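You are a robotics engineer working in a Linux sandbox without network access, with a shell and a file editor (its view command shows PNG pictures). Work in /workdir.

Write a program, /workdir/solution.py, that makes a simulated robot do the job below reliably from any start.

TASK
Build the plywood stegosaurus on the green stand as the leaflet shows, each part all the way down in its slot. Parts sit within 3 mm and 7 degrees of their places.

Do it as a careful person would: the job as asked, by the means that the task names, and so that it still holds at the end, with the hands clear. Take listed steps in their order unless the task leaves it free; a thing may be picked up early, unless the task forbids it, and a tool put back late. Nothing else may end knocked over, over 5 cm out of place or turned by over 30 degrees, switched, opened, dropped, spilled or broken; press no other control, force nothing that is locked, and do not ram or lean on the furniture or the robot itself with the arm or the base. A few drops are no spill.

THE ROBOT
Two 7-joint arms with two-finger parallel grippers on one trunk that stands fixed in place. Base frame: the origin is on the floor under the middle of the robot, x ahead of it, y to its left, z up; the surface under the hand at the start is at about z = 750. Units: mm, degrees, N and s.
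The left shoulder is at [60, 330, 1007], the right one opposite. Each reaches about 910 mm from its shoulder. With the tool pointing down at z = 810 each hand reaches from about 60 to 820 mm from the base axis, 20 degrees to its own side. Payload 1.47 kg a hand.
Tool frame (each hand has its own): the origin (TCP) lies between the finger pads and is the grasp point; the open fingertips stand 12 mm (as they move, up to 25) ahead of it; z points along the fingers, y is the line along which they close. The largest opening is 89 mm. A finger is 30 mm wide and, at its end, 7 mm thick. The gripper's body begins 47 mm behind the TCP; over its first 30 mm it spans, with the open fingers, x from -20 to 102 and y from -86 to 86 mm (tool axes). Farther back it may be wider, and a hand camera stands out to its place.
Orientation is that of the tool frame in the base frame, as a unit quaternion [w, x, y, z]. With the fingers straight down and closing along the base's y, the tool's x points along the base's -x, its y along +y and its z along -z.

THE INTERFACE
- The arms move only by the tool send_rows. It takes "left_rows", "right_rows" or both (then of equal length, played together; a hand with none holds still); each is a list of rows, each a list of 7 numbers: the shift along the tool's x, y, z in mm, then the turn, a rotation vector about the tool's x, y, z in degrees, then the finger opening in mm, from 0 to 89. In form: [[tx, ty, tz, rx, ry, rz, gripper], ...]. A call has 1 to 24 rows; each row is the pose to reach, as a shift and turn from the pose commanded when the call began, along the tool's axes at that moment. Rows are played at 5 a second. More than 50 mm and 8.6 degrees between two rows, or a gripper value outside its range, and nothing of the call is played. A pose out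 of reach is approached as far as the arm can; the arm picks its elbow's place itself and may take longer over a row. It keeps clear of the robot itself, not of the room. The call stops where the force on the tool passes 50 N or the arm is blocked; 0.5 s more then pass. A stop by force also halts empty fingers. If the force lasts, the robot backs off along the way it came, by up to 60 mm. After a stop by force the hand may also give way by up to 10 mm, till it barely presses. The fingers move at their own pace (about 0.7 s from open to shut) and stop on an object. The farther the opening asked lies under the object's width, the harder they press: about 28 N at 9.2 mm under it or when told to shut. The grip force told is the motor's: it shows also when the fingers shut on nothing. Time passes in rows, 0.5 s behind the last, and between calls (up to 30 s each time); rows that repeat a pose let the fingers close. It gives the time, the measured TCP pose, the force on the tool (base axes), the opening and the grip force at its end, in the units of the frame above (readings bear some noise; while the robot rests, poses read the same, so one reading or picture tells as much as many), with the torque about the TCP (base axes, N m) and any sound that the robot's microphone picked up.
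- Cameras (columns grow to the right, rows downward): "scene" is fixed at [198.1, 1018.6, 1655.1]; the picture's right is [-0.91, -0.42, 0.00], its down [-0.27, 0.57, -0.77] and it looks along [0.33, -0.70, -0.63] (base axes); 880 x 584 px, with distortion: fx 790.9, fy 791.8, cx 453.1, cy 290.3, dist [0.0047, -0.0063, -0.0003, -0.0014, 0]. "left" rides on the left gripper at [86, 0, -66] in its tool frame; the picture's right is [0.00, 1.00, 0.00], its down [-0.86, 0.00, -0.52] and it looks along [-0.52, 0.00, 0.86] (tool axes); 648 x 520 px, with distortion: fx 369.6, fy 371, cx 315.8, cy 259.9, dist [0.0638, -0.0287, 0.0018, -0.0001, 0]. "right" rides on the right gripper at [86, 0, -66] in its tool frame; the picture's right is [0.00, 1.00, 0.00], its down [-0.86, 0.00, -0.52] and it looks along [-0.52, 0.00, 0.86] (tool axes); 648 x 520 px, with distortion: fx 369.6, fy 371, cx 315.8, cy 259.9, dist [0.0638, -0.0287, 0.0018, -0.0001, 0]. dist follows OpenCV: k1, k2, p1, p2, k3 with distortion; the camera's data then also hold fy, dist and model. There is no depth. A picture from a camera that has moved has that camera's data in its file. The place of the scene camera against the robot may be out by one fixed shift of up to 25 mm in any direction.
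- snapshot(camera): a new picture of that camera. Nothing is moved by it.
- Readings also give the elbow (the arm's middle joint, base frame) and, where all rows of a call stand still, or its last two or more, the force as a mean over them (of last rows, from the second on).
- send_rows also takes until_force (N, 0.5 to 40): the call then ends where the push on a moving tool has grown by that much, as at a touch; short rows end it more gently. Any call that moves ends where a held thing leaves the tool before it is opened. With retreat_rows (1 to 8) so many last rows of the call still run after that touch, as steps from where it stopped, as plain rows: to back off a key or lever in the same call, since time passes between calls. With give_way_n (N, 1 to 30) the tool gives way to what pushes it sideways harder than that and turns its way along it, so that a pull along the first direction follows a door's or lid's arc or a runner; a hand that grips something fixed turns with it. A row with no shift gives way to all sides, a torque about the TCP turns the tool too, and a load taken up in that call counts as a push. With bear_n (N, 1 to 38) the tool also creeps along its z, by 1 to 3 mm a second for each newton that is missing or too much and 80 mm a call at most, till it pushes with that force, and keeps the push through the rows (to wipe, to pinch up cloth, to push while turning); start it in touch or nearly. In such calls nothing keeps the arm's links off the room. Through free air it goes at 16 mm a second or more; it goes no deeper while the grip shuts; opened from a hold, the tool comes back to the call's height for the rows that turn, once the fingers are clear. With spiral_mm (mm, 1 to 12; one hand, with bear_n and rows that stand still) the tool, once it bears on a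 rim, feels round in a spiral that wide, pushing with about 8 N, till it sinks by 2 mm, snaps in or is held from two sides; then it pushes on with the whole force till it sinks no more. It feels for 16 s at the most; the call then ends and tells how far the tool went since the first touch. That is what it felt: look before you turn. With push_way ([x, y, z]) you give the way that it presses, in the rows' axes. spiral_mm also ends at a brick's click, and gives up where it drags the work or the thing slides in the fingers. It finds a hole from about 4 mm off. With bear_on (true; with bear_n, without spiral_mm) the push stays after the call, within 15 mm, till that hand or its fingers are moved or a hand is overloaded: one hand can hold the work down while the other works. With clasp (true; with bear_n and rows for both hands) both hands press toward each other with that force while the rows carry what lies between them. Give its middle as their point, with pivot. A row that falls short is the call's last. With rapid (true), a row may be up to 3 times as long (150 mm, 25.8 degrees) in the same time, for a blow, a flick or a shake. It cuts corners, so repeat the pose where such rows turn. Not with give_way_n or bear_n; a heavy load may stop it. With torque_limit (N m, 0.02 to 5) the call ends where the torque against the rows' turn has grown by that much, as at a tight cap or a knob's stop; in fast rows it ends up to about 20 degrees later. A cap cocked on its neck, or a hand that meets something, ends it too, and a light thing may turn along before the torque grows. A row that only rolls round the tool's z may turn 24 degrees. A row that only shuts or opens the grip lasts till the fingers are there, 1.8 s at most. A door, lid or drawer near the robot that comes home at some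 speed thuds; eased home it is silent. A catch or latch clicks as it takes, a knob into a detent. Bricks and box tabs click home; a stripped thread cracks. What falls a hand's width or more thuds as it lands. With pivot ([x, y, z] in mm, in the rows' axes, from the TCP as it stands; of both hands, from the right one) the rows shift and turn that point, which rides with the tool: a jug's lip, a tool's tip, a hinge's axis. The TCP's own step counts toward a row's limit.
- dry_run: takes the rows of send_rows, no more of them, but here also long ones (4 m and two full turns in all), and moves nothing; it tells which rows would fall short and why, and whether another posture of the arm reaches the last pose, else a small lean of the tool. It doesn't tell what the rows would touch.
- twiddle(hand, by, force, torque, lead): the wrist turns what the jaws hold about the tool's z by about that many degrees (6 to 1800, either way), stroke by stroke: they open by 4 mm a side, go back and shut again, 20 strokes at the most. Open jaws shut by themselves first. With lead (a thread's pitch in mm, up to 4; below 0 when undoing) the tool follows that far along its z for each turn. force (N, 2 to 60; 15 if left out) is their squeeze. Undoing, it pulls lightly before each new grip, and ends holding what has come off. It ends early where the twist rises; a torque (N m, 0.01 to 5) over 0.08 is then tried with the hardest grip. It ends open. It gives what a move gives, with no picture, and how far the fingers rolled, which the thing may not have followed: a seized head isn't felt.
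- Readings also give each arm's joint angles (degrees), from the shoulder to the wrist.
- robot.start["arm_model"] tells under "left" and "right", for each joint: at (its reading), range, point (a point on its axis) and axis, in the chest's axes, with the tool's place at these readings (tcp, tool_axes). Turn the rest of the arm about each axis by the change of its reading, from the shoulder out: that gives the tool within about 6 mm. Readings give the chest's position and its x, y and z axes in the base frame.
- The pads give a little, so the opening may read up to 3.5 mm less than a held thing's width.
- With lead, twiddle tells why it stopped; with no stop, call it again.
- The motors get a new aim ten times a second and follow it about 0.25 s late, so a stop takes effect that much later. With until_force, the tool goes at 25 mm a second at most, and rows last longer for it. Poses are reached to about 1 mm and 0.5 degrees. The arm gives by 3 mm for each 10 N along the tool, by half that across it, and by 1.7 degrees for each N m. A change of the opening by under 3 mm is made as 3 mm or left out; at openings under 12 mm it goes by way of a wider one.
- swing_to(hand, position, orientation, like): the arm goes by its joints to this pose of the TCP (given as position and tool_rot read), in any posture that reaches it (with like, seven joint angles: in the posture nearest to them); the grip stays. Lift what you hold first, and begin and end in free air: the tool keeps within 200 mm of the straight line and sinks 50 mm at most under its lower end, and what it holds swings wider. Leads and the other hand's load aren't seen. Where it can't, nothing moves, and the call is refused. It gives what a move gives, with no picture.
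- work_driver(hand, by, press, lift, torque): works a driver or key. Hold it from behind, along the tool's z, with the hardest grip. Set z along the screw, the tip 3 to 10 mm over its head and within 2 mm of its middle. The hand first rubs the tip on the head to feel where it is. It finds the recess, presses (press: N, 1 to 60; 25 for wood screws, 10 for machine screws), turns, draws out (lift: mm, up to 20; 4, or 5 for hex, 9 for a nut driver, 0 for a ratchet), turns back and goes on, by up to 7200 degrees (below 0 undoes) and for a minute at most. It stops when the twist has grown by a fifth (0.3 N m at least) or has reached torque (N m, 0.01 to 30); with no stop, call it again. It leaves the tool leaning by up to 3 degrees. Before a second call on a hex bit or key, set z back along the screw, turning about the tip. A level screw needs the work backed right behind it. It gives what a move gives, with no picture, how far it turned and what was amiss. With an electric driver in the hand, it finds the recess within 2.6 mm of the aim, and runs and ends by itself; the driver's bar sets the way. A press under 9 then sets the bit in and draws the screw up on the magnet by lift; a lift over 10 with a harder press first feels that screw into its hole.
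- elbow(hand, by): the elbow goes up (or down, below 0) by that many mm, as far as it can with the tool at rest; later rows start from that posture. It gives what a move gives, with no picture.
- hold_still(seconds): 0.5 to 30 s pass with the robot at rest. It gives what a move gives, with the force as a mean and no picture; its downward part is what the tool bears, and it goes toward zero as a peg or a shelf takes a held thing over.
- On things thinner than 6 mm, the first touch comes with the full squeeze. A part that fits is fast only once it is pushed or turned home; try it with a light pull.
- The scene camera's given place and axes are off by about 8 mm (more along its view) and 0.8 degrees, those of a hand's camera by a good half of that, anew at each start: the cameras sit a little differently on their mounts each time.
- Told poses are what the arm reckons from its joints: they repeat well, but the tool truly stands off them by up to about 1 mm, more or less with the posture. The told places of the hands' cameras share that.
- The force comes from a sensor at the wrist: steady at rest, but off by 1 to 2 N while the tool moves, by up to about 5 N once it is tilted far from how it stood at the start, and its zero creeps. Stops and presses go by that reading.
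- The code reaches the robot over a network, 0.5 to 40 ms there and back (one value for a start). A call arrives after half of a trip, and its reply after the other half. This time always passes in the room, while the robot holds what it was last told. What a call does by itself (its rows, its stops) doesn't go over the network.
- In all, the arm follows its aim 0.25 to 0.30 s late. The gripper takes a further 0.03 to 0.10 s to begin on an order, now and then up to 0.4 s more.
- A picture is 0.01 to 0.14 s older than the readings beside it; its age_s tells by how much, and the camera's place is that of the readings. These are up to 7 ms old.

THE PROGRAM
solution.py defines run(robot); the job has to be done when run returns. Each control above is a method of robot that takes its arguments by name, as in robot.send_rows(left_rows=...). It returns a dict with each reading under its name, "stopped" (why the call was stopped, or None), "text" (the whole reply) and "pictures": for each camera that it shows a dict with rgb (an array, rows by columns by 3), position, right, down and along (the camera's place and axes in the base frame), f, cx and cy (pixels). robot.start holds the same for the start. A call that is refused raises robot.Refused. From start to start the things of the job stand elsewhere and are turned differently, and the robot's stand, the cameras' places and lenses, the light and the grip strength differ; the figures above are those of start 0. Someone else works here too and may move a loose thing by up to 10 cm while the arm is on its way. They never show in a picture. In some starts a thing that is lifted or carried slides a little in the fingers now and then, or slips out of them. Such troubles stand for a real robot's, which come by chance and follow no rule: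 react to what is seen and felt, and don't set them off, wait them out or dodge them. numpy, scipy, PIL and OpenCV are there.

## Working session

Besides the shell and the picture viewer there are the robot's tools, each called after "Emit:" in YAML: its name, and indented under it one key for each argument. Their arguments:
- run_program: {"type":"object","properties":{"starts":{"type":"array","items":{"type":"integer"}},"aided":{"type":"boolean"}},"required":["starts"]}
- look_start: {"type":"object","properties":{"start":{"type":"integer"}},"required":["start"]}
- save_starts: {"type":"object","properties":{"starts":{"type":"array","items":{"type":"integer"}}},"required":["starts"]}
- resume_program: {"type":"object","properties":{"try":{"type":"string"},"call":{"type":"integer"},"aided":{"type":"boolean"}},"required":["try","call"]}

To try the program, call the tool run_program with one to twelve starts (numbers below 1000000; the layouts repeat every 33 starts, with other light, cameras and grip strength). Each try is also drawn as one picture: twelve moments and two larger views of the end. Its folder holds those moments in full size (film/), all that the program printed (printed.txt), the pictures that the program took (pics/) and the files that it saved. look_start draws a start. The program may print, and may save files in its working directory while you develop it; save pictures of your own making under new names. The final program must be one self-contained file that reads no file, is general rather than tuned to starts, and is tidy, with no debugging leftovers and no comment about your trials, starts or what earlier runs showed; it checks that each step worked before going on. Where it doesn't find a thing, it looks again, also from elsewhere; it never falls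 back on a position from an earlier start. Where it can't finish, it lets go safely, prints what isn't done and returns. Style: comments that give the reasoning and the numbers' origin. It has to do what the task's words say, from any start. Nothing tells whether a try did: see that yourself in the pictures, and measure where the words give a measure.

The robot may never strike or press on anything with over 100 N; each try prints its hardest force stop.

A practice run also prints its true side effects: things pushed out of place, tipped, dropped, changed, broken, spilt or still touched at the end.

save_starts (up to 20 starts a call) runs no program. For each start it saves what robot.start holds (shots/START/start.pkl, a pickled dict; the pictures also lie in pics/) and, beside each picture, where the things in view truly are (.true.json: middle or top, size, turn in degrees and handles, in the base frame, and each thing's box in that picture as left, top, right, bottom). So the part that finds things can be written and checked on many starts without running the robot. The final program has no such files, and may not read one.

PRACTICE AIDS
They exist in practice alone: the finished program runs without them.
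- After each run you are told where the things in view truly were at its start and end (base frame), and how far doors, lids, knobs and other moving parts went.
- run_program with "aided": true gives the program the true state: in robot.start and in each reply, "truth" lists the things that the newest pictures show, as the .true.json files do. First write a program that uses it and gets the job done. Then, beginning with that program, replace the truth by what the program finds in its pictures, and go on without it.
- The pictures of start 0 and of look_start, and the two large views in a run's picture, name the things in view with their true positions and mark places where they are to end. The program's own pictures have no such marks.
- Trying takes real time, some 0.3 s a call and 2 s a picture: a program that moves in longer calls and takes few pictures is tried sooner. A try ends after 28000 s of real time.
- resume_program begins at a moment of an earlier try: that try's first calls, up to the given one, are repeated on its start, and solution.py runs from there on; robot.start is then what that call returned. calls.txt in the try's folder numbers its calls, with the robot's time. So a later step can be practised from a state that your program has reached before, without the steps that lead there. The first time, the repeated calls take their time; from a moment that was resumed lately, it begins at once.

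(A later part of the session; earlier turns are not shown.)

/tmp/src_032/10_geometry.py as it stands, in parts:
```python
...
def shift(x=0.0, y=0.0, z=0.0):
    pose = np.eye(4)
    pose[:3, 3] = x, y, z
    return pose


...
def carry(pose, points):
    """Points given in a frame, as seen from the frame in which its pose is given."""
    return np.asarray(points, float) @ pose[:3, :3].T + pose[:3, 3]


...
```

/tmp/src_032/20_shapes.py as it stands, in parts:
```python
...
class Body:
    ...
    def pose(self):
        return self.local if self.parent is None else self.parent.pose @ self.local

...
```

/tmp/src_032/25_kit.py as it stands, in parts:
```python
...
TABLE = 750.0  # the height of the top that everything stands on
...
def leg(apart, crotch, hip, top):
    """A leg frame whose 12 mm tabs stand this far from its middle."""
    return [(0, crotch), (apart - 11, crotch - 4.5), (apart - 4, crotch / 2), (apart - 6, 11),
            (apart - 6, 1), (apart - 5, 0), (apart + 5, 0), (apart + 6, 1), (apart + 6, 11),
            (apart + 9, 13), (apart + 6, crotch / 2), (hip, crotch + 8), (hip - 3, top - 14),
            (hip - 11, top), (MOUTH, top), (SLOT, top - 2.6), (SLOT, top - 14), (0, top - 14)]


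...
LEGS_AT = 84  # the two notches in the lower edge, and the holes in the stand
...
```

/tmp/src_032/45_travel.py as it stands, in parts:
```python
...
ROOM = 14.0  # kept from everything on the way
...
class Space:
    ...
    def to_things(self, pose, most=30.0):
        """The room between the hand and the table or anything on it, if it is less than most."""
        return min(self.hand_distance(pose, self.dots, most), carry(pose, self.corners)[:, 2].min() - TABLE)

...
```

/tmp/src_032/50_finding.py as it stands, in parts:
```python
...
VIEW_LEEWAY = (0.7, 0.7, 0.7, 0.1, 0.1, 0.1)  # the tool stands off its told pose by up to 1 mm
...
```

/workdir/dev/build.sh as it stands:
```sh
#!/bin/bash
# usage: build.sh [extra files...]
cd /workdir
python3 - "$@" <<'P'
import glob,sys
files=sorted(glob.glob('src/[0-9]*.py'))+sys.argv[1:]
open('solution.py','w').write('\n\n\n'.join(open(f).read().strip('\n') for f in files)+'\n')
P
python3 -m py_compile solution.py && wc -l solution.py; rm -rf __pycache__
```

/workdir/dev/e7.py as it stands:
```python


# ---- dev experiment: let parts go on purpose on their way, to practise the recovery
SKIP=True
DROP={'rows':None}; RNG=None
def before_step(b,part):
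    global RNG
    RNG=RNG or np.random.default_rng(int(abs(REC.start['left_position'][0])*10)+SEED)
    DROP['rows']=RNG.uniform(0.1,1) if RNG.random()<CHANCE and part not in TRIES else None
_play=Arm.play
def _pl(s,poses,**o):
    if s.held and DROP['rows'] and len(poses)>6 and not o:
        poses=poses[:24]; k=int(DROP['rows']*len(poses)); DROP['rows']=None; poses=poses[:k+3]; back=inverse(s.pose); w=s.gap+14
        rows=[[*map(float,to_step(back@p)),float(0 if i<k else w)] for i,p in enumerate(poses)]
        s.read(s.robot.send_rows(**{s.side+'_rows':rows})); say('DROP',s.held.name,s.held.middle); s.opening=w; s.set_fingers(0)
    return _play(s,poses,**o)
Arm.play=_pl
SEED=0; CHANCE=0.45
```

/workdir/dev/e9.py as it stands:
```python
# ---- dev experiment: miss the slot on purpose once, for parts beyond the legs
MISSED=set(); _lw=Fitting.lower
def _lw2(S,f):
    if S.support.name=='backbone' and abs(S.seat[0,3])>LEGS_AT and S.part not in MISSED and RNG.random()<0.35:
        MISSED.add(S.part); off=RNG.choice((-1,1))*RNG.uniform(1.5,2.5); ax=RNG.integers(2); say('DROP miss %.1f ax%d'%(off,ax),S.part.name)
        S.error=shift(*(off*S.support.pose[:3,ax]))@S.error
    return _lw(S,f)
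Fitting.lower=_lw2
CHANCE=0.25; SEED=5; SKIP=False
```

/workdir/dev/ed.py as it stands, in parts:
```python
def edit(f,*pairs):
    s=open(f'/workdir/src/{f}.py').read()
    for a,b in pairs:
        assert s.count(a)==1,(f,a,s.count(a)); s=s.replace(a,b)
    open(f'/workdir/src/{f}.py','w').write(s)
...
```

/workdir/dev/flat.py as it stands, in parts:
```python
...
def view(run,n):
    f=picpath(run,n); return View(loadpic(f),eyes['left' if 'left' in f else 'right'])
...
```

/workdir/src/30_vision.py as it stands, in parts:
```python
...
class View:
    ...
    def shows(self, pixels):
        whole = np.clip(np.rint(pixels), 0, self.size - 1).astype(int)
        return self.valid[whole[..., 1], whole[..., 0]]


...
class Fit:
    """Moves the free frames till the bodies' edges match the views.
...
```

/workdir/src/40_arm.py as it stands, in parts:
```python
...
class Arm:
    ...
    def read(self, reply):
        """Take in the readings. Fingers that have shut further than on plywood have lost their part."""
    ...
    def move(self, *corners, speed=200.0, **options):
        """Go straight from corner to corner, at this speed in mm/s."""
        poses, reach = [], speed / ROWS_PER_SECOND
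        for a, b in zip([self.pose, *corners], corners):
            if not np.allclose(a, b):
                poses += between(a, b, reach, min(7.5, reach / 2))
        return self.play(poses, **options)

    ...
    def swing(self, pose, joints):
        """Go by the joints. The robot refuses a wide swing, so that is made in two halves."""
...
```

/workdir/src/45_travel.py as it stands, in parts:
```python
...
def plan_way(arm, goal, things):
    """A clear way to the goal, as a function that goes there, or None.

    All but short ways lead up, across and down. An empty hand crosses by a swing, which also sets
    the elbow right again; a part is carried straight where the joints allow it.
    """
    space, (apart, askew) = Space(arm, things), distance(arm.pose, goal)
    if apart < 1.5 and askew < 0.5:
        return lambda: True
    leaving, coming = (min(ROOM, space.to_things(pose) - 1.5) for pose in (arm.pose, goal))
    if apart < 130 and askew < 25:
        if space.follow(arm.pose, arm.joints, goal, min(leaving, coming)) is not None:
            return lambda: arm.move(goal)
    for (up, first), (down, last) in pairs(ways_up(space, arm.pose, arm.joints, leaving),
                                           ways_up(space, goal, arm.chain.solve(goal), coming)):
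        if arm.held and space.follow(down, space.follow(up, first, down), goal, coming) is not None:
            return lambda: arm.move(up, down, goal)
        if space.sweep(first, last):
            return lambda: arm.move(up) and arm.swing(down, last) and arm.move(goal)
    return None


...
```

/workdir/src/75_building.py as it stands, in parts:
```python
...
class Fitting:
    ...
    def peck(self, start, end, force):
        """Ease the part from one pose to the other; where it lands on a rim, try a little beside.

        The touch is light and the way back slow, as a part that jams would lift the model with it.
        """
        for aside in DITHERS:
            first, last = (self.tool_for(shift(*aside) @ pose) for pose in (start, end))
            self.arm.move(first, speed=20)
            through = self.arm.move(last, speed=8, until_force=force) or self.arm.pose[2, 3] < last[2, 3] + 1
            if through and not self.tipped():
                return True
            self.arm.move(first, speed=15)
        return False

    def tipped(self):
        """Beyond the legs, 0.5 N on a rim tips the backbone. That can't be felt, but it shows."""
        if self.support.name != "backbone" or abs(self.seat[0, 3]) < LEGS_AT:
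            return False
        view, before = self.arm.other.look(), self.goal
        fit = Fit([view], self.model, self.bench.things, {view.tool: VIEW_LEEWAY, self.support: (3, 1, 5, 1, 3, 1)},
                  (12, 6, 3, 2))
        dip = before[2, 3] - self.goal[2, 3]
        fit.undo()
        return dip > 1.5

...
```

```bash
cd /workdir && python3 - <<'E'
exec(open('dev/ed.py').read())
edit('75_building',
('''            through = self.arm.move(last, speed=8, until_force=force) or self.arm.pose[2, 3] < last[2, 3] + 1
            if through and not self.tipped():
                return True
''','''            if self.sinks_to(last, force):
                return True
'''),
('''    def tipped(self):
        """Beyond the legs, 0.5 N on a rim tips the backbone. That can't be felt, but it shows."""
        if self.support.name != "backbone" or abs(self.seat[0, 3]) < LEGS_AT:
            return False
''','''    def sinks_to(self, last, force):
        """Whether the tool gets down to this pose without pressing on the model.

        Beyond the legs, 0.5 N on a rim tips the backbone. That can't be felt, but it shows. So there
        the other hand looks every 2 mm, before the backbone has risen far enough to jam on a leg.
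        """
        overhangs = self.support.name == "backbone" and abs(self.seat[0, 3]) > LEGS_AT
        for height in (4, 2, 0) if overhangs else (0,):
            stop = shift(z=height) @ last
            through = self.arm.move(stop, speed=8, until_force=force) or self.arm.pose[2, 3] < stop[2, 3] + 1
            if not through or (overhangs and self.tipped()):
                return False
        return True

    def tipped(self):
        """Whether the seat is seen to have dipped by more than thrice what one view may be off."""
'''),
('''        fit = Fit([view], self.model, self.bench.things, {view.tool: VIEW_LEEWAY, self.support: (3, 1, 5, 1, 3, 1)},
                  (12, 6, 3, 2))
''','''        free = {view.tool: VIEW_LEEWAY, self.support: (3, 1, 5, 1, 3, 1)}
        fit = Fit([view], self.model, self.bench.things, free, (12, 6, 3, 2))
'''))
edit('45_travel',
('''    leaving, coming = (min(ROOM, space.to_things(pose) - 1.5) for pose in (arm.pose, goal))
''','''    leaving, coming = (min(ROOM, space.to_things(pose) - 1.5) for pose in (arm.pose, goal))
    # As low as the racks and the holder, something unforeseen may be in the way: there the hand feels.
    care = {"until_force": 15} if carry(goal, space.corners)[:, 2].min() < TABLE + 70 else {}
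'''),
('            return lambda: arm.move(goal)\n','            return lambda: arm.move(goal, **care)\n'),
('return lambda: arm.move(up, down, goal)','return lambda: arm.move(up, down) and arm.move(goal, **care)'),
('arm.swing(down, last) and arm.move(goal)','arm.swing(down, last) and arm.move(goal, **care)'))
E
sed -i 's/RNG.random()<0.35/RNG.random()<0.6/; s/^CHANCE=0.25; SEED=5/CHANCE=0.12; SEED=11/' dev/e9.py
dev/build.sh dev/harness.py dev/dump.py dev/e6.py dev/e7.py dev/e9.py; OMP_NUM_THREADS=1 timeout 300 python3 dev/kin1.py 5 2>&1 | tail -3 | cut -c1-200
```

```text
2706 solution.py
5 [] 830 222 1267s sim, 26s cpu
```

```bash
cd /workdir && ls && cat dev/build.sh && wc -l solution.py src/* && ls runs | tail -5
```

```text
dev
log.txt
pics
rec.pkl
runs
shots
solution.py
src
start0
#!/bin/bash
# usage: build.sh [extra files...]
cd /workdir
python3 - "$@" <<'P'
import glob,sys
files=sorted(glob.glob('src/[0-9]*.py'))+sys.argv[1:]
open('solution.py','w').write('\n\n\n'.join(open(f).read().strip('\n') for f in files)+'\n')
P
python3 -m py_compile solution.py && wc -l solution.py; rm -rf __pycache__
  2706 solution.py
    91 src/10_geometry.py
   176 src/20_shapes.py
   171 src/25_kit.py
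   246 src/30_vision.py
   205 src/40_arm.py
   218 src/45_travel.py
   100 src/50_finding.py
   145 src/55_bench.py
   178 src/58_search.py
   138 src/60_stand.py
   242 src/65_grasping.py
   287 src/70_handling.py
   194 src/75_building.py
   118 src/80_run.py
  5215 total
033_start17
033_start22
033_start28
033_start3
033_start7
```

Emit:
run_program:
  starts: [22,7,12,3,26]

```text
start 22: the program ran to its end; ended at 1793 s after 1237 calls; force stops 0; side effects: none; picture: runs/034_start22/film.png
truly, at the start (base frame, mm): model stand middle [492.0, 183.0, 760.0], turned 173.0 degrees; hind leg frame middle [728.0, 537.0, 815.0], turned -1.0 degrees; foreleg frame middle [727.0, 457.0, 808.0], turned -1.0 degrees; short rib middle [542.0, 419.0, 787.0], turned -1.0 degrees; small back plate middle [577.0, -176.0, 779.0], turned -111.0 degrees; small back plate middle [595.0, -269.0, 779.0], turned -111.0 degrees; plain rib middle [636.0, 538.0, 790.0], turned -1.0 degrees; long rib middle [727.0, 497.0, 796.0], turned -1.0 degrees; large back plate middle [548.0, -251.0, 784.0], turned -111.0 degrees; large back plate middle [670.0, -212.0, 784.0], turned -111.0 degrees; plain rib middle [726.0, 417.0, 790.0], turned -1.0 degrees; short rib middle [635.0, 498.0, 787.0], turned -1.0 degrees; small back plate middle [624.0, -194.0, 779.0], turned -111.0 degrees; small back plate middle [641.0, -287.0, 779.0], turned -111.0 degrees; wide bone ring middle [543.0, 459.0, 777.0], turned -1.0 degrees; wide bone ring middle [634.0, 418.0, 777.0], turned -1.0 degrees
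truly, at the end (base frame, mm): model stand middle [433.0, 41.0, 760.0], turned -92.0 degrees; hind leg frame middle [436.0, 125.0, 817.0], turned -2.0 degrees; foreleg frame middle [430.0, -42.0, 810.0], turned -2.0 degrees; short rib middle [431.0, -15.0, 851.0], turned 1.0 degrees; small back plate middle [421.0, 98.0, 886.0], turned -92.0 degrees; small back plate middle [449.0, 97.0, 886.0], turned -92.0 degrees; plain rib middle [434.0, 69.0, 856.0], turned -2.0 degrees; long rib middle [433.0, 41.0, 853.0], turned -2.0 degrees; large back plate middle [419.0, 42.0, 894.0], turned -90.0 degrees; large back plate middle [447.0, 41.0, 894.0], turned -90.0 degrees; plain rib middle [432.0, 13.0, 853.0], turned -2.0 degrees; short rib middle [435.0, 97.0, 859.0], turned -2.0 degrees; small back plate middle [417.0, -15.0, 878.0], turned -89.0 degrees; small back plate middle [445.0, -14.0, 878.0], turned -93.0 degrees; wide bone ring middle [437.0, 157.0, 849.0], turned -3.0 degrees; wide bone ring middle [429.0, -73.0, 829.0], turned -2.0 degrees
The stegosaurus is built.
real 2479 cpu 331

start 7: the program ran to its end; ended at 2114 s after 1471 calls; force stops 0; side effects: none; picture: runs/034_start7/film.png
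truly, at the start (base frame, mm): model stand middle [501.0, 81.0, 760.0], turned -60.0 degrees; hind leg frame middle [698.0, 488.0, 815.0], turned 5.0 degrees; foreleg frame middle [704.0, 409.0, 808.0], turned 5.0 degrees; short rib middle [524.0, 354.0, 787.0], turned 5.0 degrees; small back plate middle [572.0, -203.0, 779.0], turned -80.0 degrees; small back plate middle [635.0, -273.0, 779.0], turned -80.0 degrees; plain rib middle [606.0, 481.0, 790.0], turned 5.0 degrees; long rib middle [701.0, 449.0, 796.0], turned 5.0 degrees; large back plate middle [586.0, -282.0, 784.0], turned -80.0 degrees; large back plate middle [671.0, -186.0, 784.0], turned -80.0 degrees; plain rib middle [708.0, 369.0, 790.0], turned 5.0 degrees; short rib middle [609.0, 441.0, 787.0], turned 5.0 degrees; small back plate middle [622.0, -194.0, 779.0], turned -80.0 degrees; small back plate middle [685.0, -264.0, 779.0], turned -80.0 degrees; wide bone ring middle [521.0, 394.0, 777.0], turned 5.0 degrees; wide bone ring middle [616.0, 361.0, 777.0], turned 5.0 degrees
truly, at the end (base frame, mm): model stand middle [415.0, 60.0, 760.0], turned -91.0 degrees; hind leg frame middle [416.0, 144.0, 817.0], turned -1.0 degrees; foreleg frame middle [414.0, -24.0, 810.0], turned -1.0 degrees; short rib middle [414.0, 4.0, 851.0], turned -5.0 degrees; small back plate middle [401.0, 117.0, 886.0], turned -91.0 degrees; small back plate middle [429.0, 116.0, 886.0], turned -92.0 degrees; plain rib middle [415.0, 88.0, 856.0], turned -1.0 degrees; long rib middle [415.0, 60.0, 853.0], turned -1.0 degrees; large back plate middle [401.0, 60.0, 894.0], turned -91.0 degrees; large back plate middle [429.0, 60.0, 894.0], turned -91.0 degrees; plain rib middle [414.0, 32.0, 853.0], turned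 -1.0 degrees; short rib middle [415.0, 116.0, 859.0], turned -1.0 degrees; small back plate middle [400.0, 5.0, 878.0], turned -92.0 degrees; small back plate middle [428.0, 3.0, 878.0], turned 86.0 degrees; wide bone ring middle [416.0, 176.0, 849.0], turned 180.0 degrees; wide bone ring middle [413.0, -54.0, 829.0], turned -1.0 degrees
The stegosaurus is built.
real 2831 cpu 409

start 12: the program ran to its end; ended at 2134 s after 1443 calls; force stops 0; side effects: none; picture: runs/034_start12/film.png
truly, at the start (base frame, mm): model stand middle [530.0, -21.0, 760.0], turned 143.0 degrees; hind leg frame middle [711.0, 477.0, 815.0], turned -5.0 degrees; foreleg frame middle [704.0, 397.0, 808.0], turned -5.0 degrees; short rib middle [517.0, 375.0, 787.0], turned -5.0 degrees; small back plate middle [605.0, -240.0, 779.0], turned -105.0 degrees; small back plate middle [632.0, -331.0, 779.0], turned -105.0 degrees; plain rib middle [620.0, 486.0, 790.0], turned -5.0 degrees; long rib middle [708.0, 437.0, 796.0], turned -5.0 degrees; large back plate middle [584.0, -317.0, 784.0], turned -105.0 degrees; large back plate middle [701.0, -266.0, 784.0], turned -105.0 degrees; plain rib middle [700.0, 358.0, 790.0], turned -5.0 degrees; short rib middle [616.0, 446.0, 787.0], turned -5.0 degrees; small back plate middle [653.0, -253.0, 779.0], turned -105.0 degrees; small back plate middle [680.0, -344.0, 779.0], turned -105.0 degrees; wide bone ring middle [521.0, 414.0, 777.0], turned -5.0 degrees; wide bone ring middle [609.0, 366.0, 777.0], turned -5.0 degrees
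truly, at the end (base frame, mm): model stand middle [433.0, 45.0, 760.0], turned -92.0 degrees; hind leg frame middle [437.0, 129.0, 817.0], turned -2.0 degrees; foreleg frame middle [430.0, -39.0, 810.0], turned -2.0 degrees; short rib middle [431.0, -11.0, 851.0], turned -3.0 degrees; small back plate middle [422.0, 102.0, 886.0], turned -93.0 degrees; small back plate middle [450.0, 100.0, 886.0], turned -94.0 degrees; plain rib middle [435.0, 73.0, 856.0], turned -3.0 degrees; long rib middle [434.0, 45.0, 853.0], turned -3.0 degrees; large back plate middle [420.0, 46.0, 894.0], turned -93.0 degrees; large back plate middle [448.0, 44.0, 894.0], turned -93.0 degrees; plain rib middle [432.0, 17.0, 853.0], turned -3.0 degrees; short rib middle [436.0, 101.0, 859.0], turned -4.0 degrees; small back plate middle [417.0, -10.0, 878.0], turned -93.0 degrees; small back plate middle [445.0, -12.0, 878.0], turned -93.0 degrees; wide bone ring middle [439.0, 161.0, 849.0], turned -3.0 degrees; wide bone ring middle [428.0, -69.0, 829.0], turned -2.0 degrees
The stegosaurus is built.
real 2814 cpu 378

start 3: the program ran to its end; ended at 1719 s after 1177 calls; force stops 0; side effects: none; picture: runs/034_start3/film.png
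truly, at the start (base frame, mm): model stand middle [550.0, 85.0, 760.0], turned 14.0 degrees; hind leg frame middle [716.0, 489.0, 815.0], turned 3.0 degrees; foreleg frame middle [720.0, 409.0, 808.0], turned 3.0 degrees; short rib middle [538.0, 361.0, 787.0], turned 3.0 degrees; small back plate middle [646.0, -223.0, 779.0], turned -91.0 degrees; small back plate middle [694.0, -304.0, 779.0], turned -91.0 degrees; plain rib middle [624.0, 485.0, 790.0], turned 3.0 degrees; long rib middle [718.0, 449.0, 796.0], turned 3.0 degrees; large back plate middle [644.0, -303.0, 784.0], turned -91.0 degrees; large back plate middle [746.0, -225.0, 784.0], turned -91.0 degrees; plain rib middle [722.0, 369.0, 790.0], turned 3.0 degrees; short rib middle [626.0, 445.0, 787.0], turned 3.0 degrees; small back plate middle [696.0, -224.0, 779.0], turned -91.0 degrees; small back plate middle [744.0, -305.0, 779.0], turned -91.0 degrees; wide bone ring middle [536.0, 401.0, 777.0], turned 3.0 degrees; wide bone ring middle [630.0, 365.0, 777.0], turned 3.0 degrees
truly, at the end (base frame, mm): model stand middle [425.0, 32.0, 760.0], turned -94.0 degrees; hind leg frame middle [431.0, 116.0, 817.0], turned -4.0 degrees; foreleg frame middle [419.0, -52.0, 810.0], turned -4.0 degrees; short rib middle [421.0, -24.0, 851.0], turned -4.0 degrees; small back plate middle [415.0, 89.0, 886.0], turned -94.0 degrees; small back plate middle [443.0, 86.0, 886.0], turned -96.0 degrees; plain rib middle [427.0, 59.0, 856.0], turned -4.0 degrees; long rib middle [425.0, 32.0, 853.0], turned -4.0 degrees; large back plate middle [412.0, 33.0, 894.0], turned -94.0 degrees; large back plate middle [439.0, 31.0, 894.0], turned -94.0 degrees; plain rib middle [423.0, 4.0, 853.0], turned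 -4.0 degrees; short rib middle [429.0, 88.0, 859.0], turned -6.0 degrees; small back plate middle [408.0, -23.0, 878.0], turned -94.0 degrees; small back plate middle [435.0, -25.0, 878.0], turned -95.0 degrees; wide bone ring middle [434.0, 148.0, 849.0], turned -4.0 degrees; wide bone ring middle [417.0, -82.0, 829.0], turned -4.0 degrees
The stegosaurus is built.
real 2264 cpu 297

start 26: the program ran to its end; ended at 1916 s after 1332 calls; force stops 0; side effects: none; picture: runs/034_start26/film.png
truly, at the start (base frame, mm): model stand middle [532.0, 108.0, 760.0], turned -101.0 degrees; hind leg frame middle [753.0, 473.0, 815.0], turned 2.0 degrees; foreleg frame middle [756.0, 394.0, 808.0], turned 2.0 degrees; short rib middle [574.0, 346.0, 787.0], turned 2.0 degrees; small back plate middle [610.0, -177.0, 779.0], turned -97.0 degrees; small back plate middle [650.0, -262.0, 779.0], turned -97.0 degrees; plain rib middle [661.0, 470.0, 790.0], turned 2.0 degrees; long rib middle [755.0, 433.0, 796.0], turned 2.0 degrees; large back plate middle [601.0, -256.0, 784.0], turned -97.0 degrees; large back plate middle [710.0, -189.0, 784.0], turned -97.0 degrees; plain rib middle [758.0, 354.0, 790.0], turned 2.0 degrees; short rib middle [663.0, 430.0, 787.0], turned 2.0 degrees; small back plate middle [660.0, -183.0, 779.0], turned -97.0 degrees; small back plate middle [700.0, -268.0, 779.0], turned -97.0 degrees; wide bone ring middle [573.0, 386.0, 777.0], turned 2.0 degrees; wide bone ring middle [666.0, 350.0, 777.0], turned 2.0 degrees
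truly, at the end (base frame, mm): model stand middle [447.0, 33.0, 760.0], turned -93.0 degrees; hind leg frame middle [450.0, 116.0, 817.0], turned -3.0 degrees; foreleg frame middle [443.0, -51.0, 810.0], turned -3.0 degrees; short rib middle [444.0, -24.0, 851.0], turned -4.0 degrees; small back plate middle [435.0, 89.0, 886.0], turned -92.0 degrees; small back plate middle [463.0, 88.0, 886.0], turned -92.0 degrees; plain rib middle [448.0, 60.0, 856.0], turned -3.0 degrees; long rib middle [447.0, 32.0, 853.0], turned -2.0 degrees; large back plate middle [433.0, 33.0, 894.0], turned -93.0 degrees; large back plate middle [461.0, 32.0, 894.0], turned -92.0 degrees; plain rib middle [445.0, 5.0, 853.0], turned -3.0 degrees; short rib middle [449.0, 88.0, 859.0], turned -3.0 degrees; small back plate middle [430.0, -23.0, 878.0], turned -93.0 degrees; small back plate middle [458.0, -25.0, 878.0], turned -94.0 degrees; wide bone ring middle [451.0, 148.0, 849.0], turned 177.0 degrees; wide bone ring middle [441.0, -82.0, 829.0], turned -3.0 degrees
The stegosaurus is built.
real 2656 cpu 356
```

```bash
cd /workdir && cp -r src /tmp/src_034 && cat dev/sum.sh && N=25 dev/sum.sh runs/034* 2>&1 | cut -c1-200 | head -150
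```

```text
#!/bin/bash
# sum.sh DIR... : troubles and recoveries
for r in "$@"; do echo "== $(basename $r)"; grep -E "${PAT:-TROUBLE|PECK|NOTHOME|dip|nudge|wriggle|hand_over|lay_down|search |first_grip.*z|Error|DROP}" $r/log.txt | grep -v "fit search\|FAILED\|dip -\?0" | sed 's/  */ /g; s/cpu.*//; s/; trying again//; s/ [0-9]*s\]/]/; s/search \([a-z ]*\)\[.*\] n/search \1n/; s/\(first_grip [a-z]*\).* w/\1 w/; s/ lean 0//; s/\.[0-9]*\([] ]\)/\1/g; s/TROUBLE the/!/' | cut -c1-90 | head -${N:-40} | tr '\n' ';'; echo; done
== 034_start12
[41] search skull n [ 0 -0 0] mid [ 545 -266 770 ] ;[235] PECK foreleg True 3 ['2.6', '-0.4'];[263] ! backbone slipped out of the fingers;[286] search backbone n [-0 0 1] mid [625 127 752] ;[286] firs
== 034_start22
[41] search skull n [ 0 -0 0] mid [ 515 -196 770] ;[164] DROP hind leg [ 585 358 1012 ];[165] ! hind leg slipped out of the fingers;[190] search hind leg n [ 0 -0 0] mid [645 390 774] ;[190] first_gri
== 034_start26
[41] search skull n [-0 0 -0] mid [ 743 -251 770] ;[492] DROP miss 1 ax1 wide ring;[499] dip 1.8;[507] dip 1.5;[516] dip 1.0;[519] dip 2.5;[530] dip 2.3;[541] PECK wide ring True 3 ['4.6', '3.4', '5.1
== 034_start3
[41] search skull n [ 0 -0 -0 ] mid [ 581 -357 766 ] ;[522] DROP miss -1 ax1 wide ring;[529] dip 1.7;[537] dip 1.4;[549] PECK wide ring True 3 ['4.7', '3.2', '4.7', '3.8', '4.3', '3.9', '1.6', '-0.3']
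== 034_start7
[41] search skull n [-0 0 1] mid [ 472 -174 757] ;[186] PECK foreleg True 3 ['2.2', '4.6', '3.1', '0.2'];[245] PECK backbone False 3 ['3.1', '3.6', '3.3', '4.3', '3.2'];[245] NOTHOME [-0 -0 10 0 0 0];
```

```bash
cd /workdir && cat dev/ends.py && python3 dev/ends.py 034
```

```text
"""ends RUN : the last inspection views of each start, side by side"""
exec(open('/workdir/dev/cs.py').read())
ims=[]
for run in sorted(glob.glob(f'/workdir/runs/{int(sys.argv[1]):03d}_start*')):
    run=os.path.basename(run)
    if len(sys.argv)>2 and run.split('start')[1] not in sys.argv[2:]: continue
    f=sorted(glob.glob(f'/workdir/runs/{run}/pics/*.png'),key=lambda f:int(os.path.basename(f).split('_')[0]))[-4:]
    for k in (0,2):
        im=cv2.imread(f[k])[::-1,::-1][150:470,60:600].copy(); im=cv2.resize(im,None,fx=.72,fy=.72,interpolation=cv2.INTER_AREA); cv2.putText(im,run[4:],(5,20),0,.6,(0,255,255),2); ims.append(im)
sheet(ims,4)
```

```bash
cd /workdir && for r in runs/034*; do echo "== $r"; grep -E "TROUBLE|NOTHOME|DROP|Error|wriggle" $r/log.txt | sed 's/  */ /g; s/cpu.*//' | cut -c1-110; cat $r/printed.txt | tail -3; done
```

```text
== runs/034_start12
[263 435s] TROUBLE the backbone slipped out of the fingers; trying again
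[374 612s] DROP long rib [433.88 44.23 980.98]
[375 613s] TROUBLE the long rib slipped out of the fingers; trying again
[416 684s] TROUBLE the long rib doesn't show in the hand; trying again
[419 691s] TROUBLE the long rib has slid too far in the fingers; trying again
[671 1054s] DROP miss -2.0 ax1 wide ring
[825 1249s] DROP miss -2.3 ax0 spike fork
[876 1313s] DROP spike fork [529.14 493.12 968.82]
[877 1314s] TROUBLE the spike fork slipped out of the fingers; trying again
[956 1425s] DROP miss -1.6 ax1 spike fork
[1002 1483s] NOTHOME [-1.1 0.01 29.99 -0.07 0.03 0.02]
[1089 1608s] DROP large plate [454.32 -25.76 972.12]
[1090 1609s] TROUBLE the large plate slipped out of the fingers; trying again
[1399 2071s] DROP miss -2.0 ax0 skull
The stegosaurus is built.
real 2814 cpu 378
== runs/034_start22
[164 295s] DROP hind leg [ 585.5 358.86 1012.4 ]
[165 296s] TROUBLE the hind leg slipped out of the fingers; trying again
[634 946s] DROP miss -2.2 ax1 wide ring
[697 1036s] DROP miss -2.5 ax1 narrow ring
[806 1167s] TROUBLE the spike fork slipped out of the fingers; trying again
[852 1231s] DROP miss -2.0 ax0 spike fork
[910 1311s] NOTHOME [-1.21 -1.74 1.21 -3.51 3.17 -0.14]
[1188 1724s] DROP miss -2.4 ax1 skull
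The stegosaurus is built.
real 2479 cpu 331
== runs/034_start26
[492 726s] DROP miss 1.8 ax1 wide ring
[570 827s] DROP wide ring [570.31 387.7 930.25]
[571 828s] TROUBLE the wide ring slipped out of the fingers; trying again
[688 1000s] DROP narrow ring [537.29 355.17 961.09]
[689 1001s] TROUBLE the narrow ring slipped out of the fingers; trying again
[785 1133s] DROP miss -1.8 ax0 spike fork
[1048 1504s] DROP small plate [517.36 -17.74 966.12]
[1049 1505s] TROUBLE the small plate slipped out of the fingers; trying again
[1259 1821s] DROP miss 2.2 ax1 skull
[1284 1852s] NOTHOME [-1.23 0.14 17.83 -0.01 -0.29 0.16]
The stegosaurus is built.
real 2656 cpu 356
== runs/034_start3
[522 791s] DROP miss -1.8 ax1 wide ring
[674 988s] DROP spike fork [544.6 317.8 969.82]
[675 989s] TROUBLE the spike fork slipped out of the fingers; trying again
[801 1166s] DROP miss -1.8 ax0 spike fork
[1128 1652s] DROP miss -1.9 ax1 skull
The stegosaurus is built.
real 2264 cpu 297
== runs/034_start7
[245 348s] NOTHOME [-0.67 -0.66 10.17 0.08 0.33 0.17]
[407 565s] TROUBLE the short rib slipped out of the fingers; trying again
[576 809s] DROP wide ring [519.27 392.4 929.87]
[577 810s] TROUBLE the wide ring slipped out of the fingers; trying again
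[654 929s] DROP miss 1.7 ax1 wide ring
[734 1036s] DROP miss -1.8 ax0 narrow ring
[820 1148s] DROP miss -2.0 ax0 spike fork
[884 1224s] DROP miss -2.2 ax1 spike fork
[944 1305s] DROP large plate [509.51 -22.38 971.32]
[945 1306s] TROUBLE the large plate slipped out of the fingers; trying again
[1070 1498s] DROP small plate [506. -77.08 966.72]
[1071 1499s] TROUBLE the small plate slipped out of the fingers; trying again
The stegosaurus is built.
real 2831 cpu 409
```

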